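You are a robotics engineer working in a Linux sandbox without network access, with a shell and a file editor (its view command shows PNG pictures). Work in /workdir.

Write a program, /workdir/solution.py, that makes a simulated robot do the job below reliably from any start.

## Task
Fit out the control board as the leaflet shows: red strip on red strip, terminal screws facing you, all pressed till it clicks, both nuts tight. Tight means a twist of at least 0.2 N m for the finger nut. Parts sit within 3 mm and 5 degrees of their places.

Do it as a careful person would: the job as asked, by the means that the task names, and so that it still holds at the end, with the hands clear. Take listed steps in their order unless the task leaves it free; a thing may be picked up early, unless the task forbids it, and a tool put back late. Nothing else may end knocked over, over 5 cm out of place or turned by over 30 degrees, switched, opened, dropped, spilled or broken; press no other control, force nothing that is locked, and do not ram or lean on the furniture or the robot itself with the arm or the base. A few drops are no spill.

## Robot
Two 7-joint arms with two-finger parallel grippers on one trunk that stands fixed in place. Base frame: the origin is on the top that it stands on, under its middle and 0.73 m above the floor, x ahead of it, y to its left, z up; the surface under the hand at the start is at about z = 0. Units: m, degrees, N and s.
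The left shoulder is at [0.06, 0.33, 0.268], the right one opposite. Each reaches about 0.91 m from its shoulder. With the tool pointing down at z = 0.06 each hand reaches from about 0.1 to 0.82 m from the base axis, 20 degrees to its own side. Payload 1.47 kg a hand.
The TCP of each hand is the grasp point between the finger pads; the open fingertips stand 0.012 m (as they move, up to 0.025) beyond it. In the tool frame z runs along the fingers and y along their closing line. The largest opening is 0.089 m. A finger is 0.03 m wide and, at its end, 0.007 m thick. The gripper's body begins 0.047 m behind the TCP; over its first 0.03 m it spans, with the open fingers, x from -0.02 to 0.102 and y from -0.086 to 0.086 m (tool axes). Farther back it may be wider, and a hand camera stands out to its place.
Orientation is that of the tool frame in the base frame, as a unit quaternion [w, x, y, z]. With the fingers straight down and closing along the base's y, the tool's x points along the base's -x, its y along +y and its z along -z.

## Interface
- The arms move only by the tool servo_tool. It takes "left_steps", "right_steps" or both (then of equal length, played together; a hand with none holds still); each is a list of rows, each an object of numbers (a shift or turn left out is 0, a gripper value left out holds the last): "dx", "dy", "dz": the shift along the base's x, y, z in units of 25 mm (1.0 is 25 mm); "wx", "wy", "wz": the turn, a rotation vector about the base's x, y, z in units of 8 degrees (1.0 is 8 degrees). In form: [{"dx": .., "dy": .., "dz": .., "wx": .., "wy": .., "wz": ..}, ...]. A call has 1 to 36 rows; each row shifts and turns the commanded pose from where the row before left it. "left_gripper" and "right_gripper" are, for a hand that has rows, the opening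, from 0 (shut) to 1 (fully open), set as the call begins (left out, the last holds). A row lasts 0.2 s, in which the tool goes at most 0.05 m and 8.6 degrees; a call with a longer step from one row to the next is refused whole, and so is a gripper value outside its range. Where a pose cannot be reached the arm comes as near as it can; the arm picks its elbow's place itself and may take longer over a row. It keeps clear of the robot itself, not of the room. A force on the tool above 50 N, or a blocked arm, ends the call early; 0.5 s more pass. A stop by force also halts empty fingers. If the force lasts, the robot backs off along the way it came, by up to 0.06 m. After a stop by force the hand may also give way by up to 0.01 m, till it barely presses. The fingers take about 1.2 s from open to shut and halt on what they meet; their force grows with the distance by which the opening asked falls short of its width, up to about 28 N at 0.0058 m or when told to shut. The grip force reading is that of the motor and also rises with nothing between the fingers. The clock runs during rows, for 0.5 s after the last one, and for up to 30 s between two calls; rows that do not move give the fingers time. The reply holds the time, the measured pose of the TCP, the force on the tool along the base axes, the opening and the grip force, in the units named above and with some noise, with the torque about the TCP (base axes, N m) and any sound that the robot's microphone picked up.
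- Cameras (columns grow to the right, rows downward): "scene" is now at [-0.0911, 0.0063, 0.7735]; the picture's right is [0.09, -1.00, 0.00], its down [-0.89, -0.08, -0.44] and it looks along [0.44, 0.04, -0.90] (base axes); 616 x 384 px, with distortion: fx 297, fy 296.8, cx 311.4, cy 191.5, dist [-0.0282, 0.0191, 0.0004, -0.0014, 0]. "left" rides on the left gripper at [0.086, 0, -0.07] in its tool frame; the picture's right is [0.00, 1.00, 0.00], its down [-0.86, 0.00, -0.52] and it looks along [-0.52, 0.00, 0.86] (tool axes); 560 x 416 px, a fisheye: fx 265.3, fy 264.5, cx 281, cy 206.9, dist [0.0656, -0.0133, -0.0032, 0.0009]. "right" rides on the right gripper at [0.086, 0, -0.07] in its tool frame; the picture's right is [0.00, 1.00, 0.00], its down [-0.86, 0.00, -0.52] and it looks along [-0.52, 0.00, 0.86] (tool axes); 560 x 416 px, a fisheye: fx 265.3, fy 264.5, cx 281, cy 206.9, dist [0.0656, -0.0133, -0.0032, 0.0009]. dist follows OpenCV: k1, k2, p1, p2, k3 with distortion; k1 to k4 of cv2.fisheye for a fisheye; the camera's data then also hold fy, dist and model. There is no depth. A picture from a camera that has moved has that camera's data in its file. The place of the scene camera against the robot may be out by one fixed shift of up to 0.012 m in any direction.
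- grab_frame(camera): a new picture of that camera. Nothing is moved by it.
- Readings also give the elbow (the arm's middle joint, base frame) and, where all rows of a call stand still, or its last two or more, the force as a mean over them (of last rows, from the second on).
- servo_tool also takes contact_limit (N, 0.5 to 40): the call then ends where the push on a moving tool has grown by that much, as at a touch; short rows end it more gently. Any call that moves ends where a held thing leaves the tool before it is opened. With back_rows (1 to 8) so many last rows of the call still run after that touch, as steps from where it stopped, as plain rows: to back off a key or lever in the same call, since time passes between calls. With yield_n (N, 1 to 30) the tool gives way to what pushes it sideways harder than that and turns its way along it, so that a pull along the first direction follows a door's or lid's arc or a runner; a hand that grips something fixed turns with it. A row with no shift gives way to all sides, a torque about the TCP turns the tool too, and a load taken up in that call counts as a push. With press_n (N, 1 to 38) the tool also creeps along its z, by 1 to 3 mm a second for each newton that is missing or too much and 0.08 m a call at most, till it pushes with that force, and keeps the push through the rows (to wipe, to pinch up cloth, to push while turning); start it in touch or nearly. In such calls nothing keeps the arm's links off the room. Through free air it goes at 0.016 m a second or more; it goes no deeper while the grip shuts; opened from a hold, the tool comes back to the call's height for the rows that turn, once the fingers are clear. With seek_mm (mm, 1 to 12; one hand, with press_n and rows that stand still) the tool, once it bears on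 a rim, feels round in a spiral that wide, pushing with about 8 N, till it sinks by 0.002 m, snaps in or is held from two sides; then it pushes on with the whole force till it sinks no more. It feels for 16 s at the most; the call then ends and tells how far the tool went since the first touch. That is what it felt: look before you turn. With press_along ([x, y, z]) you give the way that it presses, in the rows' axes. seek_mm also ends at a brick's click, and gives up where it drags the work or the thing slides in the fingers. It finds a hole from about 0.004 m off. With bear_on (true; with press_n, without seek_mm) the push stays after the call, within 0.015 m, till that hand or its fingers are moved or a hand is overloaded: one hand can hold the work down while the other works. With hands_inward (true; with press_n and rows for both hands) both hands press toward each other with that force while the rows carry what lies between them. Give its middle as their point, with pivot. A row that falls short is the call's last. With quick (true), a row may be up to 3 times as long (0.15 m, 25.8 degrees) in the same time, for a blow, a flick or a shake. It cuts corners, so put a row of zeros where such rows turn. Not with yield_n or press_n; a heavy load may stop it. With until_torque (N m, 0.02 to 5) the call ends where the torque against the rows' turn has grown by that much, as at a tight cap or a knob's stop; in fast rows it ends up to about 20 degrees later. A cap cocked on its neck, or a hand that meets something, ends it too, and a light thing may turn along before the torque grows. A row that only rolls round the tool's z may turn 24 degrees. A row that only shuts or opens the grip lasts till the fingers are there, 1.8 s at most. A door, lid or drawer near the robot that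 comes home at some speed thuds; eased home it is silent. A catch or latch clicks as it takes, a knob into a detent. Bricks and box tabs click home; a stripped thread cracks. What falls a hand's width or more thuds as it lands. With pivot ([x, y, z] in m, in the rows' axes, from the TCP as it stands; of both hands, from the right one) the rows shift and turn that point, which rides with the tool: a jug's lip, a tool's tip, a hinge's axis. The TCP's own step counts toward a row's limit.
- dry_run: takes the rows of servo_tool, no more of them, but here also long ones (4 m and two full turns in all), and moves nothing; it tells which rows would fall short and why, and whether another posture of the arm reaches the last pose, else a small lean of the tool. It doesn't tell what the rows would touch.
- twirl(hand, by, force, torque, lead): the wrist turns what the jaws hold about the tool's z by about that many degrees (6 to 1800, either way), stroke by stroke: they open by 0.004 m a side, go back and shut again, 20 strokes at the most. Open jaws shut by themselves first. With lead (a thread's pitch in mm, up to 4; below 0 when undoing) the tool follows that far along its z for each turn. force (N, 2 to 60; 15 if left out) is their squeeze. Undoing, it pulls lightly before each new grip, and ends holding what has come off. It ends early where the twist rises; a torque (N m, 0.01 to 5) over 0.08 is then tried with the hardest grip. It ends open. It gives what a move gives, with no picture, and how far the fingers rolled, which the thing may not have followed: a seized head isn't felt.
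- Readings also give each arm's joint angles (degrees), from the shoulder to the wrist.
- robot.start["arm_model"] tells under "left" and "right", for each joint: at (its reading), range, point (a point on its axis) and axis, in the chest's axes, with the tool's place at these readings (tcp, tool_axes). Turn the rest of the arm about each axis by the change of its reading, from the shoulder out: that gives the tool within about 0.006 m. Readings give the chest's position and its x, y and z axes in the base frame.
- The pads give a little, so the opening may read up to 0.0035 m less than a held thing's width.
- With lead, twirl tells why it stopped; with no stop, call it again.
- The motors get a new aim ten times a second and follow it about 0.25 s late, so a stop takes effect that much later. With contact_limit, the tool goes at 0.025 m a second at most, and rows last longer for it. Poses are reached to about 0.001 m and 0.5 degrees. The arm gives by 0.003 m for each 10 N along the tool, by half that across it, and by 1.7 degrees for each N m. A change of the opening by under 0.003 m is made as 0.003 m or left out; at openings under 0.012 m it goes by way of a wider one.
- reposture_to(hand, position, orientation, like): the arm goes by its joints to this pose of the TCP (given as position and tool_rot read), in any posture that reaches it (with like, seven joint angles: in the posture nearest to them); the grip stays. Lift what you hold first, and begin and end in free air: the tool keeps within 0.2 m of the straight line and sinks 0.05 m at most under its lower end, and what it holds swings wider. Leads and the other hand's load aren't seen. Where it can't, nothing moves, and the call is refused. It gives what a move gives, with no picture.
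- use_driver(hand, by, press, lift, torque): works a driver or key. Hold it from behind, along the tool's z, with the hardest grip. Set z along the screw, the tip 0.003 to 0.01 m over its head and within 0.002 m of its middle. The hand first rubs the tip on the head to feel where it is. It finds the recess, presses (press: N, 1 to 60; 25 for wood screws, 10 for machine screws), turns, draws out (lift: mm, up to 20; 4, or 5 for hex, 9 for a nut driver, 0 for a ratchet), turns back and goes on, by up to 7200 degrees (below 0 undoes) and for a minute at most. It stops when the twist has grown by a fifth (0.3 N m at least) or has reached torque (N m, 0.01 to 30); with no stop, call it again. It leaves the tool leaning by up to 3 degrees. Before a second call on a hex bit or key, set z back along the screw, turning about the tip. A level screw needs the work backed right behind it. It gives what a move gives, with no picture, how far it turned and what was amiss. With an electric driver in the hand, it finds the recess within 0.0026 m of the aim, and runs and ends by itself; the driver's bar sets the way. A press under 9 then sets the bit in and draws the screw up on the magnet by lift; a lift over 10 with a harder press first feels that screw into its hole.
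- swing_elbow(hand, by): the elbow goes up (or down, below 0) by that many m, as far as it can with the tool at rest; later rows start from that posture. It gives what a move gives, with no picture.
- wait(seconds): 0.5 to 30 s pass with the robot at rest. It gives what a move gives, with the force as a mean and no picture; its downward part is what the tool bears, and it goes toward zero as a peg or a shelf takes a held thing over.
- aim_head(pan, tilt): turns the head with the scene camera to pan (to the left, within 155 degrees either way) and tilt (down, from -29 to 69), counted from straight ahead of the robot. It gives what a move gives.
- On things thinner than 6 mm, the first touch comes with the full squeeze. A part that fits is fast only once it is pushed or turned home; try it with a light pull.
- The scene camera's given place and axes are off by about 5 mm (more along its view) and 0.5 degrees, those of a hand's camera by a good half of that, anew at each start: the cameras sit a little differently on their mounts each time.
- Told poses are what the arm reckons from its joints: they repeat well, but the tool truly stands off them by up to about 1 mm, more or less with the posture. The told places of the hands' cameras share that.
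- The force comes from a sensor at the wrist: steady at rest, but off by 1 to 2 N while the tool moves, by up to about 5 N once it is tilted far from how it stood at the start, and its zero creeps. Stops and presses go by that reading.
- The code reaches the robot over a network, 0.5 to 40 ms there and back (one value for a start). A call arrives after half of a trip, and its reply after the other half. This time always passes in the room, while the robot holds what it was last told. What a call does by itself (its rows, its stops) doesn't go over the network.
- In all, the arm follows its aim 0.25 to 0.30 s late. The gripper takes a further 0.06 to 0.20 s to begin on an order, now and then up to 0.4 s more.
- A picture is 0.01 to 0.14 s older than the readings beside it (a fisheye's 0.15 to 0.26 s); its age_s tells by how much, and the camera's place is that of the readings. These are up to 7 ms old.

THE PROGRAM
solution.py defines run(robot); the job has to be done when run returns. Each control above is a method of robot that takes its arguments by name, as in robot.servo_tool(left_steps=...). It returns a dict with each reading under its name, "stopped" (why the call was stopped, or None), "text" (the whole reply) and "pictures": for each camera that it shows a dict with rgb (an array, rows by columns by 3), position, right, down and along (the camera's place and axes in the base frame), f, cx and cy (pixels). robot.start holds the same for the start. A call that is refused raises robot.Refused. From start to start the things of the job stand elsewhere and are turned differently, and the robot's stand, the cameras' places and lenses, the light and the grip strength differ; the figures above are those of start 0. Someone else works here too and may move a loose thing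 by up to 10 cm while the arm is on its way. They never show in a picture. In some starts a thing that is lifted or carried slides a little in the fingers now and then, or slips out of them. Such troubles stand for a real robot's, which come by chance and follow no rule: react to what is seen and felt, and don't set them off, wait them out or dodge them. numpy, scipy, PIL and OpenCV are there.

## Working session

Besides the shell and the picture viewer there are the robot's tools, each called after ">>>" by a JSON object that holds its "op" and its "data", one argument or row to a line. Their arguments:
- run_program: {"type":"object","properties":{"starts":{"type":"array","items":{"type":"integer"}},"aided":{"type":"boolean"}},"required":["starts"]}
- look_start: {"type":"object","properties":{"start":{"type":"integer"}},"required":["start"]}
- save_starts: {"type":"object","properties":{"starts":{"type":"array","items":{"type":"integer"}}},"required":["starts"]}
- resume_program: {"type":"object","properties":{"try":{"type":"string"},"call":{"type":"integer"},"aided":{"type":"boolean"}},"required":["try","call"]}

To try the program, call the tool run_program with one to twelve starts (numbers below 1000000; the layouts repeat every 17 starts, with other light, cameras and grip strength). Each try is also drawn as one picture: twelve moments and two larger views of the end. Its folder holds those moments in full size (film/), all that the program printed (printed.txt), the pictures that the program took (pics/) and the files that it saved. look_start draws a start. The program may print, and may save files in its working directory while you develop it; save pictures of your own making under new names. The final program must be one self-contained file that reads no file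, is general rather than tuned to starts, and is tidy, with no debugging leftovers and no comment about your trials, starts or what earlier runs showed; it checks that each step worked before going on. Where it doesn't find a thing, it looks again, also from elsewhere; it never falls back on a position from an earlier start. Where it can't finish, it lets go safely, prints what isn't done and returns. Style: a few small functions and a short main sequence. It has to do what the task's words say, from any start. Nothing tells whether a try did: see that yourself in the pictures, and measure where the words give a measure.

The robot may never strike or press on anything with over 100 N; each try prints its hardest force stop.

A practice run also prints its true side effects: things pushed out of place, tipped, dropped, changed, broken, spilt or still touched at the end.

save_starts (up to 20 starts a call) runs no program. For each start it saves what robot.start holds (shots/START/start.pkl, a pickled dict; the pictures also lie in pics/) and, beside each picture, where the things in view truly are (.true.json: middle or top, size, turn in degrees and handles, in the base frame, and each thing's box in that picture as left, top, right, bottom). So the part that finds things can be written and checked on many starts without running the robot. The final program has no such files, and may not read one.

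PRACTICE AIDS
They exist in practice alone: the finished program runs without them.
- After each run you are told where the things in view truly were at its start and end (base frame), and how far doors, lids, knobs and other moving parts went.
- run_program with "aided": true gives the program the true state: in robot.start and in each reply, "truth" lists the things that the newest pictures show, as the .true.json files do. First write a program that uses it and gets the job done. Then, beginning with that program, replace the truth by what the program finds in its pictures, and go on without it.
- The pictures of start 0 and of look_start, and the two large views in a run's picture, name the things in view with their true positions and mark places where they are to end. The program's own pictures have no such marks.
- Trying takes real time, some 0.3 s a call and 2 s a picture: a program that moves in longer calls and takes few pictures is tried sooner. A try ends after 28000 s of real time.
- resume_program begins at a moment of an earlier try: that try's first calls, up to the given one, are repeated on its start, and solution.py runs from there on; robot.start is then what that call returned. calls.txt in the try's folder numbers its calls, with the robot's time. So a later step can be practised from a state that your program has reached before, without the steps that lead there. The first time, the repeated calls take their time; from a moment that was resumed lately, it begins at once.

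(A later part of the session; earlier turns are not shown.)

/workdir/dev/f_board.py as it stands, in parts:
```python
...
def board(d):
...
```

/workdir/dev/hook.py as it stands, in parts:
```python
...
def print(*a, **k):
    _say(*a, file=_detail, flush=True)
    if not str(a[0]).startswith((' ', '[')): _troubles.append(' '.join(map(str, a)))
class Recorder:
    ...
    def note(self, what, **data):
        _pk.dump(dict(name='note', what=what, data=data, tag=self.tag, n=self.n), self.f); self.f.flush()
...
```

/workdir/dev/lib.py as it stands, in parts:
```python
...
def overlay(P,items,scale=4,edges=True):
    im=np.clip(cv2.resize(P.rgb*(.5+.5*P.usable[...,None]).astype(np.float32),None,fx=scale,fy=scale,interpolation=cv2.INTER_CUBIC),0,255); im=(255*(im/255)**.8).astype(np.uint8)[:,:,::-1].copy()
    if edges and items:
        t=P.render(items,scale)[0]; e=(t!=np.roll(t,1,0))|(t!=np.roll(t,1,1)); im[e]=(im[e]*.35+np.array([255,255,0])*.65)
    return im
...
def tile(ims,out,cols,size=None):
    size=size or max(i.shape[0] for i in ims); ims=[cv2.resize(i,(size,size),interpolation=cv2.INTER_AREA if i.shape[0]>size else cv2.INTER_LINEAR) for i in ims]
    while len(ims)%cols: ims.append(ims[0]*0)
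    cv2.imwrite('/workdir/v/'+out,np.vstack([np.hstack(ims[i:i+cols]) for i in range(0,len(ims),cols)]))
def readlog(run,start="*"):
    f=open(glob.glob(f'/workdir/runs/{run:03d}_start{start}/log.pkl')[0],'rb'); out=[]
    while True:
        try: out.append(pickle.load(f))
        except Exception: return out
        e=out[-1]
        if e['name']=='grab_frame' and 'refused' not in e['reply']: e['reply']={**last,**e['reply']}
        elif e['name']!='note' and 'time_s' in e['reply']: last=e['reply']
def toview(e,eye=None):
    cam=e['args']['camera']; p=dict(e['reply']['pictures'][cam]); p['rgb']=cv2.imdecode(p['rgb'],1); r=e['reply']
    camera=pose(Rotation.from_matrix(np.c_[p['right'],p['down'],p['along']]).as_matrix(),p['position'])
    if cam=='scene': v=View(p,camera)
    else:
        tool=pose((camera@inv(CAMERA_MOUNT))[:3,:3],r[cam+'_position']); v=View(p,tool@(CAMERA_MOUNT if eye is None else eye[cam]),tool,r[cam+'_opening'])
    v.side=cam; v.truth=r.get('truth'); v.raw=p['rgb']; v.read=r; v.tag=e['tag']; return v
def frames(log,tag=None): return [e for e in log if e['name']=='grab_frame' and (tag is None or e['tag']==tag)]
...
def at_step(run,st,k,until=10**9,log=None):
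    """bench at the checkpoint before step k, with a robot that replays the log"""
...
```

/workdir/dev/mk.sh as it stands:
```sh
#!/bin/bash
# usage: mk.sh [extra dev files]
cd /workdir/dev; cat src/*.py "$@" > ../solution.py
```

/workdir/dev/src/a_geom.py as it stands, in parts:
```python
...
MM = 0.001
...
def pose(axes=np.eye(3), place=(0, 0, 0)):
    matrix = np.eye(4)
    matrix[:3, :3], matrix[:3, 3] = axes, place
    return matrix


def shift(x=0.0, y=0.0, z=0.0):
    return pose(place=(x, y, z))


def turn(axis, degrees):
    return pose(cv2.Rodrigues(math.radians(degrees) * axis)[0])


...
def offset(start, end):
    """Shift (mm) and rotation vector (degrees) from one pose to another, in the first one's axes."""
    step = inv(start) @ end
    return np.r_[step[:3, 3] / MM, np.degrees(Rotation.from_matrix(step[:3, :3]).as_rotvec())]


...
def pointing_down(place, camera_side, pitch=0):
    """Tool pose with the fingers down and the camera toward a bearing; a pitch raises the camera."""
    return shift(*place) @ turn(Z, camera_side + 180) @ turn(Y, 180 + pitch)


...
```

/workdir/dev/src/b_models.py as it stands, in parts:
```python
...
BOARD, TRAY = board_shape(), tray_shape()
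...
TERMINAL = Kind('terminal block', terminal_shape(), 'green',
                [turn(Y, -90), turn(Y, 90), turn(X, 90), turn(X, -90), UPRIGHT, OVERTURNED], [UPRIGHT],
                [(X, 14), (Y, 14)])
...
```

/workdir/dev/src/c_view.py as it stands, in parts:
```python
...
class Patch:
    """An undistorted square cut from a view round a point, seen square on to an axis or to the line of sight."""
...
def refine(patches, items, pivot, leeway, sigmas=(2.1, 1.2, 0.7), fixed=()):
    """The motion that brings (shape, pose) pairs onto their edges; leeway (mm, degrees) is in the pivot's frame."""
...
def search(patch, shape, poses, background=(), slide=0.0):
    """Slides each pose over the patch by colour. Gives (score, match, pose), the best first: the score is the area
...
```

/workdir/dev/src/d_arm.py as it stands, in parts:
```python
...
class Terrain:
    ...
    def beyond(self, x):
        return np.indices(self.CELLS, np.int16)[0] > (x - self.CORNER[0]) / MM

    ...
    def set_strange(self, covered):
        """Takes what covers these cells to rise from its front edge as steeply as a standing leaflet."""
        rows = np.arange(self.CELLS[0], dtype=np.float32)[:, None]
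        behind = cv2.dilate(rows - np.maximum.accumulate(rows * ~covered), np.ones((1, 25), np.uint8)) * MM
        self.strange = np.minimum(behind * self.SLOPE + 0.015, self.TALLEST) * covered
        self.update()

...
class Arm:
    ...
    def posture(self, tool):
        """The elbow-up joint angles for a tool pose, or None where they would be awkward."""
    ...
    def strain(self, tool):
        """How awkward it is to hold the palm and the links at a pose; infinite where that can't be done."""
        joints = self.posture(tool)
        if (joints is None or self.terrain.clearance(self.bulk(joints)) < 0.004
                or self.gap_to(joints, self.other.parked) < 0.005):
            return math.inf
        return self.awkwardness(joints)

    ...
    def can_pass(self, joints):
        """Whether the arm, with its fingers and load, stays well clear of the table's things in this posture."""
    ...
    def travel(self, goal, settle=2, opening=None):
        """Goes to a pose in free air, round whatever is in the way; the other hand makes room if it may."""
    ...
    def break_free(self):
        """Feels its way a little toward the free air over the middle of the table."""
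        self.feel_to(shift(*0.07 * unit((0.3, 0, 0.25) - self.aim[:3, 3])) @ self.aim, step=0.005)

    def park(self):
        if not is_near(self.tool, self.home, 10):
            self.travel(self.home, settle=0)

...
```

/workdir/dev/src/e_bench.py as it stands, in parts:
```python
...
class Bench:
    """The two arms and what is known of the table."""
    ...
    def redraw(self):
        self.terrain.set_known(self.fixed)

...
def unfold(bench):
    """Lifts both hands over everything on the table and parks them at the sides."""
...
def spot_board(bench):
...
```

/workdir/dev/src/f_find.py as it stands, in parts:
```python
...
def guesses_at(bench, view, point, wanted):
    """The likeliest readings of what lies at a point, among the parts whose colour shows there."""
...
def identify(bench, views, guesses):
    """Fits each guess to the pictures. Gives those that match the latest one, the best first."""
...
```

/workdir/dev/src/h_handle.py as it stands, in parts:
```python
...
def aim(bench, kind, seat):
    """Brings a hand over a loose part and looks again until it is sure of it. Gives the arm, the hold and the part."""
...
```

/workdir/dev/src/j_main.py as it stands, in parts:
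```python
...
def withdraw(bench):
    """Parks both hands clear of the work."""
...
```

View /workdir/v/a.png

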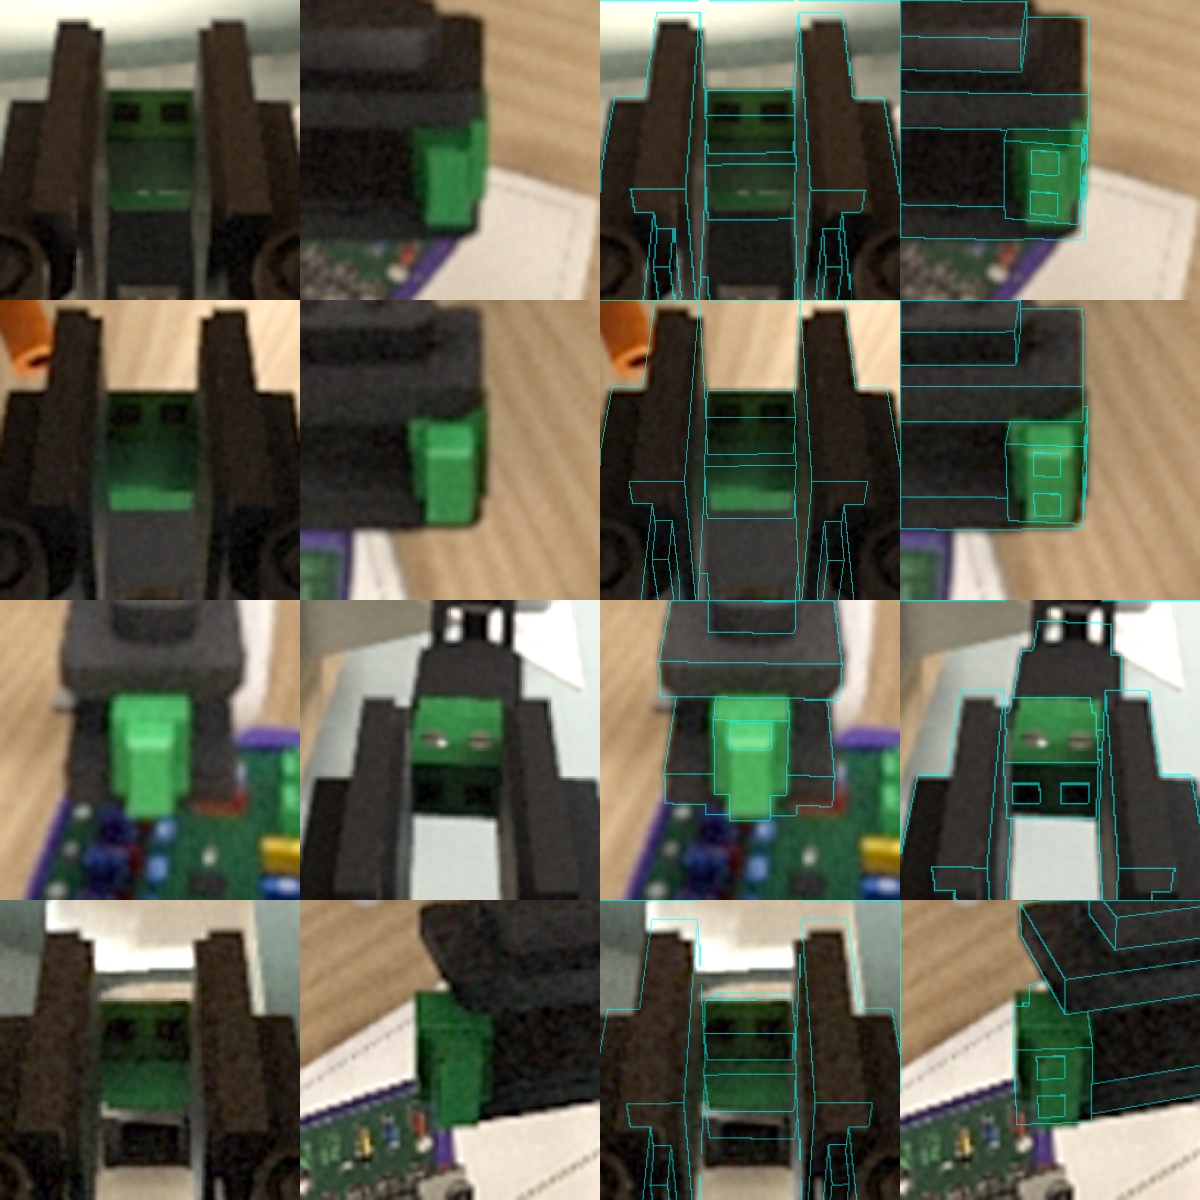

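```bash
cd /workdir/dev; export OMP_NUM_THREADS=1 OPENBLAS_NUM_THREADS=1; cat > t_term.py <<'E'
from lib import *
ims=[]
for st,k,n0,pt in ((13,12,856,(280,30)),(13,12,884,(326,105)),(14,12,865,(281,-149)),(13,12,980,(279,31))):
    b=at_step(20,st,k); eye={a.side:a.eye for a in b.arms}
    fr=[e for e in frames(b.log) if e['n']<=n0][-2:]
    V=[toview(e,eye) for e in fr]; pt=np.r_[np.array(pt)*MM,.006]
    g=guesses_at(b,V[0],pt,TERMINAL)
    print(st,[e['n'] for e in fr])
    P=[Patch(v,pt,.024,pitch=.024/90) for v in V]
    for x in g:
        motion,gain=refine(P,[x.item],shift(*x.middle),(3,3,1.5,5,5,10),fixed=b.fixed); p=motion@x.pose
        print('  ',x.kind.name,'z',p[:3,2].round(1),'x',p[:3,0].round(1),round(gain*.5*(P[0].pitch/MM)**2),[np.round(search(q,x.kind.shape,[p],b.fixed)[0][:2],2) for q in P])
    r=identify(b,V,g[:3])
    ims+=[overlay(q,[],4) for q in P]+[overlay(q,[r[0].item],4) for q in P]
tile(ims,'a.png',4,300)
E
python t_term.py
```

```text
13 [854, 856]
   terminal block z [ 0.6 -0.8 -0.1] x [ 0.1 -0.1  1. ] 174 [array([295.72,   0.87], dtype=float32), array([271.82,   0.83], dtype=float32)]
   terminal block z [ 0.6 -0.8 -0.1] x [-0.1  0.1 -1. ] 183 [array([276.68,   0.81], dtype=float32), array([246.08,   0.76], dtype=float32)]
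   terminal block z [ 0.8 -0.6 -0.1] x [0.6 0.8 0.1] 121 [array([252.08,   0.77], dtype=float32), array([239.27,   0.74], dtype=float32)]
   terminal block z [ 0.8 -0.6 -0.1] x [-0.6 -0.8 -0.1] 126 [array([243.34,   0.74], dtype=float32), array([233.19,   0.72], dtype=float32)]
13 [881, 884]
   terminal block z [-1.   0.2 -0.1] x [-0.1  0.   1. ] 146 [array([295.  ,   0.86], dtype=float32), array([242.35,   0.78], dtype=float32)]
   terminal block z [-1.   0.2 -0.2] x [ 0.2 -0.  -1. ] 155 [array([272.87,   0.8 ], dtype=float32), array([218.5,   0.7], dtype=float32)]
   terminal block z [-1.  -0.1 -0.1] x [ 0.1 -1.   0.1] 97 [array([251.36,   0.76], dtype=float32), array([219.72,   0.71], dtype=float32)]
   terminal block z [-1.  -0.1 -0.1] x [-0.1  1.  -0.1] 103 [array([242.27,   0.74], dtype=float32), array([212.74,   0.68], dtype=float32)]
14 [862, 865]
   terminal block z [1.  0.2 0. ] x [-0. -0.  1.] 405 [array([271.62,   0.81], dtype=float32), array([237.08,   0.78], dtype=float32)]
   terminal block z [ 0. -0. -1.] x [1.  0.2 0. ] 216 [array([260.12,   0.79], dtype=float32), array([239.75,   0.77], dtype=float32)]
   terminal block z [1.  0.2 0. ] x [-0.  0. -1.] 413 [array([248.29,   0.75], dtype=float32), array([217.37,   0.72], dtype=float32)]
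   terminal block z [-1.   0.  -0.2] x [0.  1.  0.1] 166 [array([243.9 ,   0.76], dtype=float32), array([218.2 ,   0.76], dtype=float32)]
13 [978, 980]
   terminal block z [ 0. -0. -1.] x [-1. -0. -0.] 267 [array([182.75,   0.74], dtype=float32), array([174.08,   0.69], dtype=float32)]
   terminal block z [ 0. -1. -0.] x [-1. -0. -0.] 166 [array([161.98,   0.67], dtype=float32), array([155.31,   0.63], dtype=float32)]
   terminal block z [ 0. -1. -0.] x [ 1.  0. -0.] 177 [array([159.44,   0.66], dtype=float32), array([158.34,   0.63], dtype=float32)]
   terminal block z [-0. -1.  0.] x [-0.  0.  1.] 87 [array([158.98,   0.64], dtype=float32), array([125.49,   0.54], dtype=float32)]
```

View /workdir/v/a.png

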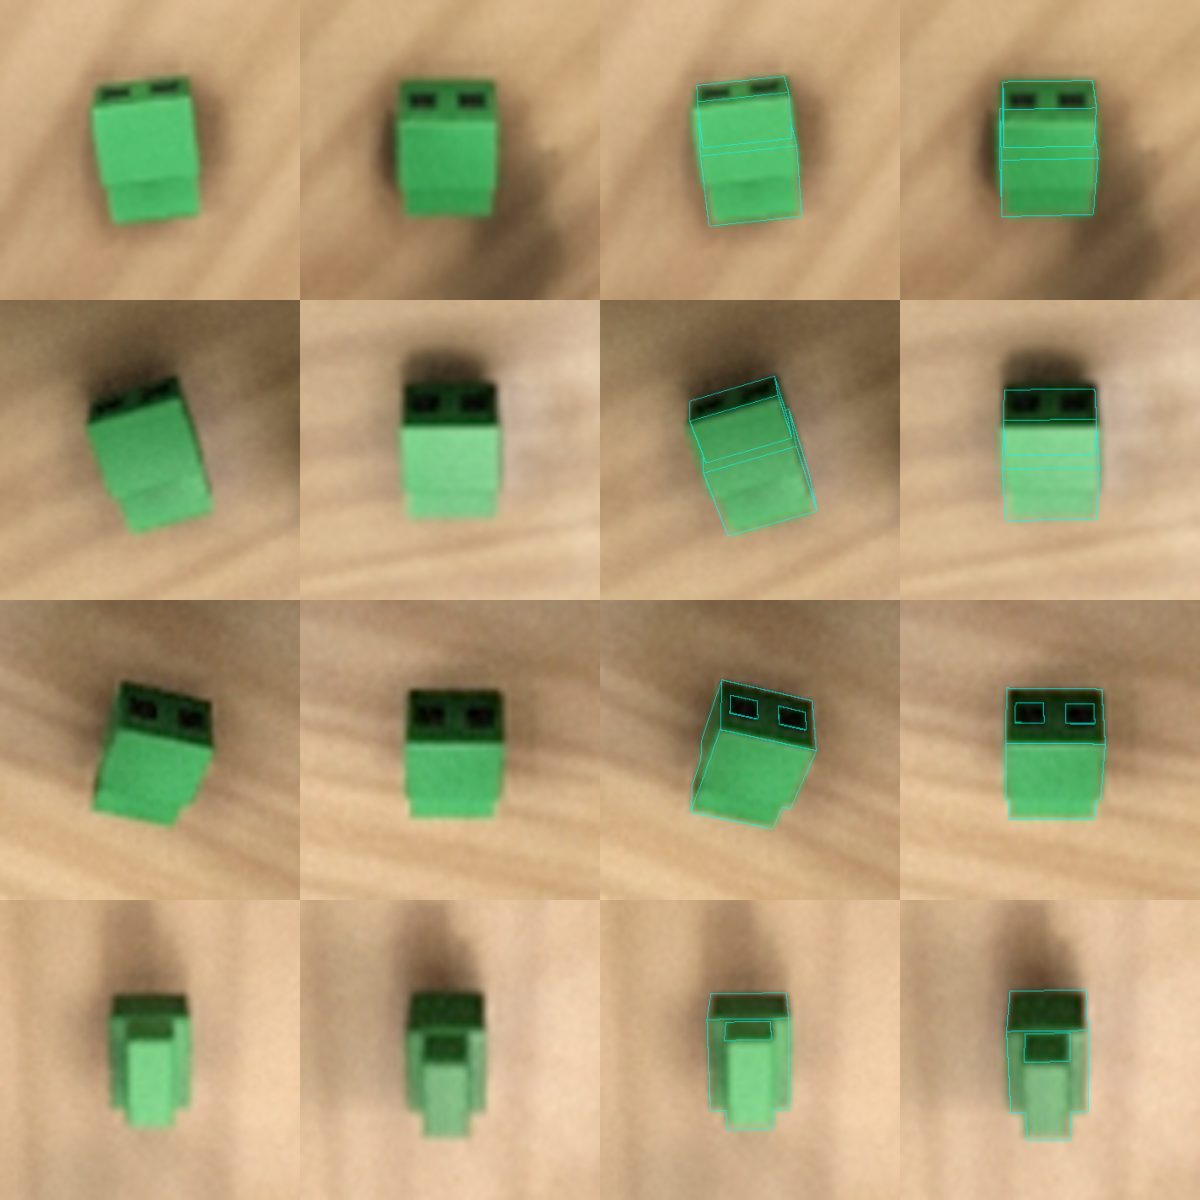

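```bash
cd /workdir/dev; export OMP_NUM_THREADS=1 OPENBLAS_NUM_THREADS=1; cat > t_sc.py <<'E'
from lib import *
log=readlog(20,13)
for e in log:
    if e['name']!='note' and (459<=e['n']<=478 or 386<=e['n']<=400):
        r=e['reply']; A=e['args']
        if 'refused' in r: print(e['n'],'refused',np.round(A['position'],3),np.round(A['like'])); continue
        if e['name']=='grab_frame': continue
        R=Rotation.from_quat(np.roll(r['right_tool_rot'],-1)).as_matrix()
        print(e['n'],e['name'][:5],'<'.join([s for s in e['stack'] if s not in('call','servo','move')][:3]),np.round(r['right_position'],3),'z',R[:,2].round(2),'x',R[:,0].round(2),np.round(r['right_joint angles']),np.round(r['right_ft_force']),(r['stopped'] or '')[:50])
E
python t_sc.py; grep -l dry_run *.py old/* 2>/dev/null; cat x7.py | head -30
```

```text
387 repos swing_to<travel<aim [ 0.168 -0.326  0.07 ] z [-0.51  0.01 -0.86] x [ 0.86 -0.02 -0.51] [  1. -29.  -0. 172.   1.  67.   1.] [0. 0. 0.] 
388 servo glide<travel<aim [ 0.168 -0.326  0.07 ] z [-0.51  0.01 -0.86] x [ 0.86 -0.02 -0.51] [  1. -29.  -0. 172.   1.  67.   1.] [0. 0. 0.] 
390 servo glide<take<take [ 0.168 -0.326  0.058] z [-0.51  0.01 -0.86] x [ 0.86 -0.02 -0.51] [  0. -26.  -0. 173.   1.  64.   1.] [-0.  0.  0.] 
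391 servo feel_to<take<take [ 0.168 -0.326  0.03 ] z [-0.51  0.01 -0.86] x [ 0.86 -0.02 -0.51] [  0. -18.  -0. 174.   1.  55.   1.] [-0.  0.  0.] 
392 servo set_opening<squeeze<take [ 0.17  -0.326  0.031] z [-0.51  0.02 -0.86] x [ 0.86 -0.02 -0.51] [  0. -18.  -0. 174.   1.  55.   1.] [0. 0. 5.] 
393 servo glide<take<take [ 0.168 -0.326  0.043] z [-0.51  0.01 -0.86] x [ 0.86 -0.02 -0.51] [  0. -22.  -0. 174.   1.  59.   1.] [-0.  0.  0.] stopped in row 3 (right hand): the held thing left
394 servo retreating<__exit__<take [ 0.169 -0.326  0.044] z [-0.51  0.01 -0.86] x [ 0.86 -0.02 -0.51] [  0. -22.  -0. 174.   1.  59.   1.] [ 0.  0. -0.] 
395 wait empty_hands<persist<g [ 0.168 -0.326  0.044] z [-0.51  0.01 -0.86] x [ 0.86 -0.02 -0.51] [  0. -22.  -0. 174.   1.  59.   1.] [ 0.  0. -0.] 
396 servo glide<travel<park [ 0.168 -0.326  0.044] z [-0.51  0.01 -0.86] x [ 0.86 -0.02 -0.51] [  0. -22.  -0. 174.   1.  59.   1.] [ 0.  0. -0.] 
397 servo glide<travel<park [ 0.168 -0.326  0.044] z [-0.51  0.01 -0.86] x [ 0.86 -0.02 -0.51] [  0. -22.  -0. 174.   1.  59.   1.] [ 0.  0. -0.] 
398 wait empty_hands<persist<g [ 0.168 -0.326  0.044] z [-0.51  0.01 -0.86] x [ 0.86 -0.02 -0.51] [  0. -22.  -0. 174.   1.  59.   1.] [ 0.  0. -0.] 
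399 servo glide<travel<park [ 0.168 -0.326  0.044] z [-0.51  0.01 -0.86] x [ 0.86 -0.02 -0.51] [  0. -22.  -0. 174.   1.  59.   1.] [ 0.  0. -0.] 
400 servo glide<travel<park [ 0.168 -0.326  0.044] z [-0.51  0.01 -0.86] x [ 0.86 -0.02 -0.51] [  0. -22.  -0. 174.   1.  59.   1.] [ 0.  0. -0.] 
460 servo set_opening<drag<drag [ 0.172 -0.326  0.074] z [-0.67 -0.13 -0.73] x [-0.59 -0.5   0.64] [ 18. -12. -11. 163.  -5.  73. 158.] [ 0.  0. -0.] 
461 servo feel_to<drag<drag [ 0.172 -0.326  0.064] z [-0.68 -0.13 -0.72] x [-0.58 -0.5   0.64] [ 18. -10. -11. 163.  -4.  70. 158.] [-0.  0. -0.] 
462 servo drag<drag<fetch [ 0.211 -0.303  0.051] z [-0.68 -0.13 -0.72] x [-0.58 -0.5   0.64] [ 20.   0.  -9. 155.  -0.  68. 158.] [-0.  1. -0.] 
463 servo glide<drag<drag [ 0.211 -0.304  0.097] z [-0.68 -0.13 -0.72] x [-0.59 -0.5   0.64] [ 20.  -8.  -9. 154.  -1.  78. 159.] [0. 1. 0.] 
464 repos swing_to<travel<close_view [ 0.218 -0.261  0.075] z [-0.17 -0.3  -0.94] x [-0.47 -0.81  0.34] [ 33. -30.   0. 171. -10.  58. 160.] [-0.  0. -0.] 
465 servo glide<travel<close_view [ 0.218 -0.261  0.075] z [-0.17 -0.3  -0.94] x [-0.47 -0.81  0.34] [ 33. -30.   0. 171. -10.  58. 160.] [ 0.  0. -0.] 
467 repos swing_to<travel<park [ 0.27 -0.58  0.33] z [-0.  0. -1.] x [ 0.64 -0.77 -0.  ] [-51. -30.   1. 128.   0.  82.  -0.] [-0.  1. -1.] 
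468 repos swing_to<travel<survey [ 0.27 -0.58  0.33] z [-0.  0. -1.] x [ 0.64 -0.77 -0.  ] [-51. -30.   1. 128.   0.  82.  -0.] [-0.  1. -1.] 
469 servo glide<travel<survey [ 0.27 -0.58  0.33] z [-0.  0. -1.] x [ 0.64 -0.77 -0.  ] [-51. -30.   1. 128.   0.  82.  -0.] [ 0.  1. -1.] 
471 repos swing_to<travel<survey [ 0.27 -0.58  0.33] z [-0.  0. -1.] x [ 0.64 -0.77 -0.  ] [-51. -30.   1. 128.   0.  82.  -0.] [ 0.  1. -1.] 
472 servo glide<travel<survey [ 0.27 -0.58  0.33] z [-0.  0. -1.] x [ 0.64 -0.77 -0.  ] [-51. -30.   1. 128.   0.  82.  -0.] [ 0.  1. -1.] 
474 repos swing_to<travel<survey [ 0.27 -0.58  0.33] z [-0.  0. -1.] x [ 0.64 -0.77 -0.  ] [-51. -30.   1. 128.   0.  82.  -0.] [ 0.  1. -1.] 
475 servo glide<travel<survey [ 0.27 -0.58  0.33] z [-0.  0. -1.] x [ 0.64 -0.77 -0.  ] [-51. -30.   1. 128.   0.  82.  -0.] [ 0.  1. -1.] 
477 servo glide<travel<survey [ 0.27 -0.58  0.33] z [-0.  0. -1.] x [ 0.64 -0.77 -0.  ] [-51. -30.   1. 128.   0.  82.  -0.] [ 0.  1. -1.] 
478 repos swing_to<travel<survey [ 0.27 -0.58  0.33] z [-0.  0. -1.] x [ 0.64 -0.77 -0.  ] [-51. -30.   1. 128.   0.  82.  -0.] [ 0.  1. -1.] 
e2.py
e3.py
def _run(robot):
    bench = Bench(robot); restore(bench, '/workdir/runs/018_start4', 's0')
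    for arm in bench.arms: arm.aim = arm.tool
    for kind in (FUSES[2], BLUE_DRIVER, RADIO, TERMINAL, FUSES[0], GOLD_DRIVER, NUT, TERMINAL, BLUE_DRIVER, BRIDGE):
        try:
            view, g = find(bench, kind); part = g[0]; map_loose(bench, [view], [part.item]); n = robot.n
            drag(bench, part); want = bench.parts[0].middle
            view, g = find(bench, kind); now = g[0]; bench.parts = []
            _say(kind.name, n, (part.middle / MM).round(), 'meant', ((want - part.middle) / MM).round(), 'went', ((now.middle - part.middle) / MM).round(), 'turn', offset(part.pose, now.pose)[3:].round())
        except Trouble as t: _say(kind.name, t)
```

```bash
cd /workdir/dev; export OMP_NUM_THREADS=1 OPENBLAS_NUM_THREADS=1; cat > t_sc.py <<'E'
from lib import *
log=readlog(20,13)
last=None
for e in log:
    if e['name']=='note': continue
    r=e['reply']
    if e['n'] in (393,394,396): print(e['n'],[l for l in r['text'].splitlines() if not l.startswith(('left_','right_','chest','head','time'))])
    if 400<e['n']<459 and e['name']!='grab_frame' or 'blocked' in (r.get('stopped') or ''):
        A=e['args']
        if 'refused' in r: print(e['n'],'refused',np.round(A['position'],3),np.round(A['like'])); continue
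        if 'left_steps' in A or A.get('hand')=='left': continue
        if 'blocked' in (r.get('stopped') or '') or e['n']<416:
            R=Rotation.from_quat(np.roll(r['right_tool_rot'],-1)).as_matrix()
            print(e['n'],e['name'][:5],'<'.join([s for s in e['stack'] if s not in('call','servo','move')][:3]),np.round(r['right_position'],3),'z',R[:,2].round(2),'x',R[:,0].round(2),np.round(r['right_joint angles']),np.round(r['right_ft_force']),(r['stopped'] or '')[:50])
E
python t_sc.py; grep -n -B1 -A3 dry_run e3.py | head -30
```

```text
381 servo retreating<__exit__<take [ 0.17  -0.327  0.056] z [-0.49  0.14 -0.86] x [ 0.83 -0.23 -0.51] [ -7. -26.  -0. 173.   5.  63.   5.] [ 1.  1. -0.] stopped in row 2 (right hand): the arm was blocked
393 ["right hand out of reach, approached as far as the arm can: row 2 (row 2: the arm would meet the robot's body; short by 0.008 m and 0.0 degrees)", "right joints allow a turn about the tool's z of: [0.0, 0.0]", 'stops so far: 1', 'stopped in row 3 (right hand): the held thing left the tool; the commanded pose is now the measured one']
394 ["right hand out of reach, approached as far as the arm can: row 1 (row 1: the arm would meet the robot's body; short by 0.004 m and 0.0 degrees)", "right joints allow a turn about the tool's z of: [0.0, 0.0]", 'stops so far: 1']
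396 ["right hand out of reach, approached as far as the arm can: row 1 (row 1: the arm would meet the robot's body; short by 0.03 m and 0.0 degrees)", "right joints allow a turn about the tool's z of: [0.0, 0.0]", 'stops so far: 1']
401 servo feel_to<break_free<withdraw [ 0.19  -0.27   0.079] z [-0.51  0.01 -0.86] x [ 0.86 -0.02 -0.51] [  9. -24.   5. 167.  10.  67.   8.] [ 0.  0. -0.] 
402 repos swing_to<travel<park [ 0.269 -0.582  0.33 ] z [ 0.  0. -1.] x [ 0.64 -0.77 -0.  ] [-51. -30.   0. 128.   1.  82.  -1.] [-1. -0. -0.] 
440 refused [ 0.169 -0.327  0.07 ] [-13. -31.   0. 174.   8.  68.   9.]
452 refused [ 0.172 -0.326  0.074] [  7. -11.   0. 162.  -3.  73. 156.]
531 servo glide<travel<aim [ 0.17  -0.332  0.333] z [-0.24  0.66 -0.71] x [0.14 0.75 0.65] [ -44.  -45.   -3.  141.   19.  124. -127.] [-0.  0. -0.] stopped in row 4 (right hand): the arm was blocked
35-    pB=H-xa*(tip(.013)+.002)
36:    r=robot.dry_run(left_steps=B.rows([(pB,RB(-ya))],.005)); print(r['text'])
37-    r=B.move(pB,RB(-ya),contact_limit=6); print(r['text']); B.snap('hoB5'); A.snap('hoA1'); g.snap('scene','hoS')
38-    r=B.grip(0); print(r['text']); B.snap('hoB6')
39-    r=A.grip(.03); print(r['text'])
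```

```bash
cd /workdir/dev; cat > x8.py <<'E'
def _run(robot):
    bench = Bench(robot); terrain = bench.terrain
    terrain.set_strange(terrain.beyond(0.39)); unfold(bench)
    bench.board, bench.fitted = spot_board(bench), [(BOARD, pose())]
    terrain.set_strange(terrain.beyond(bench.board[0, 3] + 0.14)); bench.redraw()
    rng = np.random.default_rng(int(bench.board[0, 3] * 1e7)); done = 0; t0 = _tm.time()
    arm = bench.arms[1]
    while done < 70 and _tm.time() - t0 < 700:
        fam = ['own', 'own', 'own', 'other', 'other', 'trunk'][done % 6]
        side, pitch, roll = rng.uniform(0, 360), rng.uniform(-35, 55), rng.uniform(-30, 30) * (rng.random() < .4)
        if fam == 'trunk': c, b = np.array([-0.03, rng.uniform(-.1, .1), 0]), rng.uniform(-70, 70)
        elif fam == 'own': c, b = arm.shoulder * [1, 1, 0], rng.uniform(-90, 110)
        else: c, b = arm.other.shoulder * [1, 1, 0], rng.uniform(-110, 20)
        pre = pointing_down(c + turn(Z, b)[:3, 0] * .23 + .1 * Z, side, pitch) @ turn(X, roll)
        if arm.strain(pre) > 12 or not arm.can_pass(arm.posture(pre)): continue
        try: arm.travel(pre)
        except Trouble as t:
            print('travel', t); done += 1
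            try: arm.park()
            except Trouble: arm.break_free()
            continue
        done += 1
        for k in range(6):
            d = rng.uniform(-1, 1, 3) * 12; out = turn(Z, b + rng.uniform(-15, 15))[:3, 0]
            z = rng.uniform(.025, .08) if k < 4 else rng.uniform(.08, .33)
            first = pointing_down(c + out * .23 + z * Z, side + d[0], pitch + d[1]) @ turn(X, roll + d[2] * (roll != 0))
            row = dict(zip(('dx', 'dy', 'dz', 'wx', 'wy', 'wz'), np.r_[(first - arm.aim)[:3, 3] / .025, arm.aim[:3, :3] @ offset(arm.aim, first)[3:] / 8]))
            r = robot.dry_run(**{arm.side + '_steps': [row] + [dict(dx=-out[0] * .2, dy=-out[1] * .2)] * 35})
            robot.note('dry', fam=fam, first=first, out=out, joints=arm.joints, other=arm.other.joints, text=r['text'])
    withdraw(bench)
E
./mk.sh hook.py x8.py; tail -5 hook.py | head -2
```

```text
    robot = Recorder(robot)
    try: _run(robot)
```

>>> {"op": "run_program", "data": {
  "starts": [0,1,2,3],
  "aided": true
}}

```text
start 0: the program ran to its end; ended at 319 s after 421 calls; force stops 0; side effects: none; picture: runs/021_start0/film.png
truly, at the start (base frame, m): bridge pillar middle [0.392, 0.396, 0.013], turned 100.0 degrees; bridge pillar middle [0.469, 0.136, 0.013], turned -34.0 degrees; fan bridge middle [0.341, 0.26, 0.007], turned -12.0 degrees; blue motor driver middle [0.179, 0.193, 0.007], turned 58.0 degrees; blue motor driver middle [0.443, -0.018, 0.007], turned -76.0 degrees; blue motor driver middle [0.117, -0.12, 0.007], turned 14.0 degrees; blue motor driver middle [0.28, -0.115, 0.007], turned 111.0 degrees; gold motor driver middle [0.282, -0.288, 0.007], turned 57.0 degrees; gold motor driver middle [0.146, -0.008, 0.007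], turned -76.0 degrees; radio module middle [0.492, 0.085, 0.007], turned 147.0 degrees; ten amp fuse middle [0.196, -0.046, 0.002], turned -86.0 degrees; fifteen amp fuse middle [0.473, -0.211, 0.002], turned 52.0 degrees; twenty amp fuse middle [0.219, -0.092, 0.002], turned -130.0 degrees; terminal block middle [0.437, 0.068, 0.006], turned 151.0 degrees; terminal block middle [0.213, -0.235, 0.006], turned 102.0 degrees; terminal block middle [0.191, 0.008, 0.006], turned 132.0 degrees
truly, at the end (base frame, m): bridge pillar middle [0.392, 0.396, 0.013], turned 100.0 degrees; bridge pillar middle [0.469, 0.136, 0.013], turned -34.0 degrees; fan bridge middle [0.341, 0.26, 0.007], turned -12.0 degrees; blue motor driver middle [0.179, 0.193, 0.007], turned 58.0 degrees; blue motor driver middle [0.443, -0.018, 0.007], turned -76.0 degrees; blue motor driver middle [0.117, -0.12, 0.007], turned 14.0 degrees; blue motor driver middle [0.28, -0.115, 0.007], turned 111.0 degrees; gold motor driver middle [0.282, -0.288, 0.007], turned 57.0 degrees; gold motor driver middle [0.146, -0.008, 0.007], turned -76.0 degrees; radio module middle [0.492, 0.085, 0.007], turned 147.0 degrees; ten amp fuse middle [0.196, -0.046, 0.002], turned -86.0 degrees; fifteen amp fuse middle [0.473, -0.211, 0.002], turned 52.0 degrees; twenty amp fuse middle [0.219, -0.092, 0.002], turned -130.0 degrees; terminal block middle [0.437, 0.068, 0.006], turned 151.0 degrees; terminal block middle [0.213, -0.235, 0.006], turned 102.0 degrees; terminal block middle [0.191, 0.008, 0.006], turned 132.0 degrees
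3 troubles; travel reposture_to was refused: it found no way there; nothing moved calls 421 real 723 cpu 5 MB 188

start 1: the program ran to its end; ended at 314 s after 424 calls; force stops 0; side effects: none; picture: runs/021_start1/film.png
truly, at the start (base frame, m): bridge pillar middle [0.133, 0.128, 0.013], turned 15.0 degrees; bridge pillar middle [0.53, 0.229, 0.013], turned -61.0 degrees; fan bridge middle [0.305, 0.201, 0.007], turned -14.0 degrees; blue motor driver middle [0.333, -0.334, 0.007], turned 79.0 degrees; blue motor driver middle [0.223, -0.073, 0.007], turned -131.0 degrees; blue motor driver middle [0.196, 0.099, 0.007], turned 123.0 degrees; blue motor driver middle [0.12, 0.07, 0.007], turned -134.0 degrees; gold motor driver middle [0.141, -0.255, 0.007], turned 64.0 degrees; gold motor driver middle [0.178, -0.062, 0.007], turned 43.0 degrees; radio module middle [0.309, 0.346, 0.007], turned -125.0 degrees; ten amp fuse middle [0.2, -0.317, 0.002], turned 148.0 degrees; fifteen amp fuse middle [0.393, -0.191, 0.006], turned -88.0 degrees; twenty amp fuse middle [0.482, -0.306, 0.002], turned -156.0 degrees; terminal block middle [0.189, 0.001, 0.006], turned 16.0 degrees; terminal block middle [0.435, 0.086, 0.006], turned -83.0 degrees; terminal block middle [0.301, -0.22, 0.006], turned -1.0 degrees
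truly, at the end (base frame, m): bridge pillar middle [0.133, 0.128, 0.013], turned 15.0 degrees; bridge pillar middle [0.53, 0.229, 0.013], turned -61.0 degrees; fan bridge middle [0.305, 0.201, 0.007], turned -14.0 degrees; blue motor driver middle [0.333, -0.334, 0.007], turned 79.0 degrees; blue motor driver middle [0.223, -0.073, 0.007], turned -131.0 degrees; blue motor driver middle [0.196, 0.099, 0.007], turned 123.0 degrees; blue motor driver middle [0.12, 0.07, 0.007], turned -134.0 degrees; gold motor driver middle [0.141, -0.255, 0.007], turned 64.0 degrees; gold motor driver middle [0.178, -0.062, 0.007], turned 43.0 degrees; radio module middle [0.309, 0.346, 0.007], turned -125.0 degrees; ten amp fuse middle [0.2, -0.317, 0.002], turned 148.0 degrees; fifteen amp fuse middle [0.393, -0.191, 0.006], turned -88.0 degrees; twenty amp fuse middle [0.482, -0.306, 0.002], turned -156.0 degrees; terminal block middle [0.189, 0.001, 0.006], turned 16.0 degrees; terminal block middle [0.435, 0.086, 0.006], turned -83.0 degrees; terminal block middle [0.301, -0.22, 0.006], turned -1.0 degrees
4 troubles; travel reposture_to was refused: it found no way there; nothing moved calls 424 real 727 cpu 7 MB 184

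start 2: the program ran to its end; ended at 308 s after 433 calls; force stops 0; side effects: none; picture: runs/021_start2/film.png
truly, at the start (base frame, m): bridge pillar middle [0.186, 0.311, 0.013], turned 124.0 degrees; bridge pillar middle [0.215, -0.042, 0.013], turned -108.0 degrees; fan bridge middle [0.373, 0.216, 0.007], turned -2.0 degrees; blue motor driver middle [0.29, -0.137, 0.007], turned -38.0 degrees; blue motor driver middle [0.421, -0.019, 0.007], turned -168.0 degrees; blue motor driver middle [0.24, -0.358, 0.007], turned 176.0 degrees; blue motor driver middle [0.11, 0.032, 0.007], turned 3.0 degrees; gold motor driver middle [0.426, -0.323, 0.007], turned 139.0 degrees; gold motor driver middle [0.175, -0.177, 0.007], turned 156.0 degrees; radio module middle [0.441, 0.29, 0.007], turned -88.0 degrees; ten amp fuse middle [0.19, -0.228, 0.002], turned -167.0 degrees; fifteen amp fuse middle [0.266, -0.247, 0.002], turned -51.0 degrees; twenty amp fuse middle [0.469, 0.04, 0.002], turned -28.0 degrees; terminal block middle [0.34, 0.137, 0.006], turned -7.0 degrees; terminal block middle [0.153, -0.248, 0.006], turned -31.0 degrees; terminal block middle [0.228, 0.048, 0.006], turned 2.0 degrees
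truly, at the end (base frame, m): bridge pillar middle [0.186, 0.311, 0.013], turned 124.0 degrees; bridge pillar middle [0.215, -0.042, 0.013], turned -108.0 degrees; fan bridge middle [0.373, 0.216, 0.007], turned -2.0 degrees; blue motor driver middle [0.29, -0.137, 0.007], turned -38.0 degrees; blue motor driver middle [0.421, -0.019, 0.007], turned -168.0 degrees; blue motor driver middle [0.24, -0.358, 0.007], turned 176.0 degrees; blue motor driver middle [0.11, 0.032, 0.007], turned 3.0 degrees; gold motor driver middle [0.426, -0.323, 0.007], turned 139.0 degrees; gold motor driver middle [0.175, -0.177, 0.007], turned 156.0 degrees; radio module middle [0.441, 0.29, 0.007], turned -88.0 degrees; ten amp fuse middle [0.19, -0.228, 0.002], turned -167.0 degrees; fifteen amp fuse middle [0.266, -0.247, 0.002], turned -51.0 degrees; twenty amp fuse middle [0.469, 0.04, 0.002], turned -28.0 degrees; terminal block middle [0.34, 0.137, 0.006], turned -7.0 degrees; terminal block middle [0.153, -0.248, 0.006], turned -31.0 degrees; terminal block middle [0.228, 0.048, 0.006], turned 2.0 degrees
2 troubles; travel reposture_to was refused: it found no way there; nothing moved calls 433 real 718 cpu 5 MB 187

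start 3: the program ran to its end; ended at 358 s after 447 calls; force stops 0; side effects: none; picture: runs/021_start3/film.png
truly, at the start (base frame, m): bridge pillar middle [0.136, -0.049, 0.013], turned -105.0 degrees; bridge pillar middle [0.353, 0.098, 0.013], turned -163.0 degrees; fan bridge middle [0.249, 0.172, 0.007], turned 1.0 degrees; blue motor driver middle [0.121, 0.064, 0.007], turned -66.0 degrees; blue motor driver middle [0.097, -0.021, 0.007], turned 10.0 degrees; blue motor driver middle [0.207, 0.117, 0.007], turned 81.0 degrees; blue motor driver middle [0.322, 0.052, 0.008], turned 151.0 degrees; gold motor driver middle [0.302, -0.337, 0.007], turned 174.0 degrees; gold motor driver middle [0.269, -0.395, 0.007], turned -23.0 degrees; radio module middle [0.09, 0.164, 0.007], turned 75.0 degrees; ten amp fuse middle [0.169, -0.18, 0.002], turned -8.0 degrees; fifteen amp fuse middle [0.37, -0.19, 0.002], turned 34.0 degrees; twenty amp fuse middle [0.133, -0.248, 0.002], turned -22.0 degrees; terminal block middle [0.173, -0.221, 0.006], turned -21.0 degrees; terminal block middle [0.366, -0.088, 0.006], turned 21.0 degrees; terminal block middle [0.083, -0.135, 0.006], turned 152.0 degrees
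truly, at the end (base frame, m): bridge pillar middle [0.136, -0.049, 0.013], turned -105.0 degrees; bridge pillar middle [0.353, 0.098, 0.013], turned -163.0 degrees; fan bridge middle [0.249, 0.172, 0.007], turned 1.0 degrees; blue motor driver middle [0.121, 0.064, 0.007], turned -66.0 degrees; blue motor driver middle [0.097, -0.021, 0.007], turned 10.0 degrees; blue motor driver middle [0.207, 0.117, 0.007], turned 81.0 degrees; blue motor driver middle [0.322, 0.052, 0.008], turned 151.0 degrees; gold motor driver middle [0.302, -0.337, 0.007], turned 174.0 degrees; gold motor driver middle [0.269, -0.395, 0.007], turned -23.0 degrees; radio module middle [0.09, 0.164, 0.007], turned 75.0 degrees; ten amp fuse middle [0.169, -0.18, 0.002], turned -8.0 degrees; fifteen amp fuse middle [0.37, -0.19, 0.002], turned 34.0 degrees; twenty amp fuse middle [0.133, -0.248, 0.002], turned -22.0 degrees; terminal block middle [0.173, -0.221, 0.006], turned -21.0 degrees; terminal block middle [0.366, -0.088, 0.006], turned 21.0 degrees; terminal block middle [0.083, -0.135, 0.006], turned 152.0 degrees
4 troubles; travel reposture_to was refused: it found no way there; nothing moved calls 447 real 724 cpu 6 MB 182
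```

```bash
cd /workdir/dev; export OMP_NUM_THREADS=1 OPENBLAS_NUM_THREADS=1; cat > t_dry.py <<'E'
from lib import *
import re,collections
D=[e['data'] for s in range(4) for e in readlog(21,s) if e['name']=='note' and e['what']=='dry']
print(len(D))
for d in D[:3]+D[20:23]: print(d['fam'],d['text'][:700],'\n')
c=collections.Counter(re.sub(r'[-\d.]+','#',m) for d in D for m in re.findall(r'row \d+: ([^;)]*)',d['text']))
print(c)
E
python t_dry.py
```

```text
1056
own right hand would fall short: row 23, 24, 25, 26, 27, 28, 29, 30, 31, 32, 33, 34, 35, 36 (row 23: the arm would meet the robot's body; short by 0.005 m and 0.0 degrees; no clear posture reaches the last pose from here) 

own right hand would fall short: row 15, 16, 17, 18, 19, 20, 21, 22, 23, 24, 25, 26, 27, 28, 29, 30, 31, 32, 33, 34, 35, 36 (row 15: the arm would meet the robot's body; short by 0.003 m and 0.0 degrees; no clear posture reaches the last pose from here) 

own right hand would fall short: row 18, 19, 20, 21, 22, 23, 24, 25, 26, 27, 28, 29, 30, 31, 32, 33, 34, 35, 36 (row 18: the arm would meet the robot's body; short by 0.007 m and 0.0 degrees; no clear posture reaches the last pose from here) 

other right hand would fall short: row 7, 8, 9, 10, 11, 12, 13, 14, 15, 16, 17, 18, 19, 20, 21, 22, 23, 24, 25, 26, 27, 28, 29, 30, 31, 32, 33, 34, 35, 36 (row 7: the arm would meet the other arm; short by 0.005 m and 0.0 degrees; no clear posture reaches the last pose from here) 

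other right hand would fall short: row 11, 12, 13, 14, 15, 16, 17, 18, 19, 20, 21, 22, 23, 24, 25, 26, 27, 28, 29, 30, 31, 32, 33, 34, 35, 36 (row 11: the arm would meet the other arm; short by 0.003 m and 0.0 degrees; no clear posture reaches the last pose from here) 

other right hand would fall short: row 1, 2, 3, 4, 5, 6, 7, 8, 9, 10, 11, 12, 13, 14, 15, 16, 17, 18, 19, 20, 21, 22, 23, 24, 25, 26, 27, 28, 29, 30, 31, 32, 33, 34, 35, 36 (row 1: the arm would meet the other arm; short by 0.136 m and 5.0 degrees; no clear posture reaches the last pose from here) 

Counter({"the arm would meet the robot's body": 715, 'the arm would meet the other arm': 212, 'joint #, # at its end (# is at the shoulder': 73, 'joint # at its end (# is at the shoulder': 26, 'the arm is stretched': 10})
```

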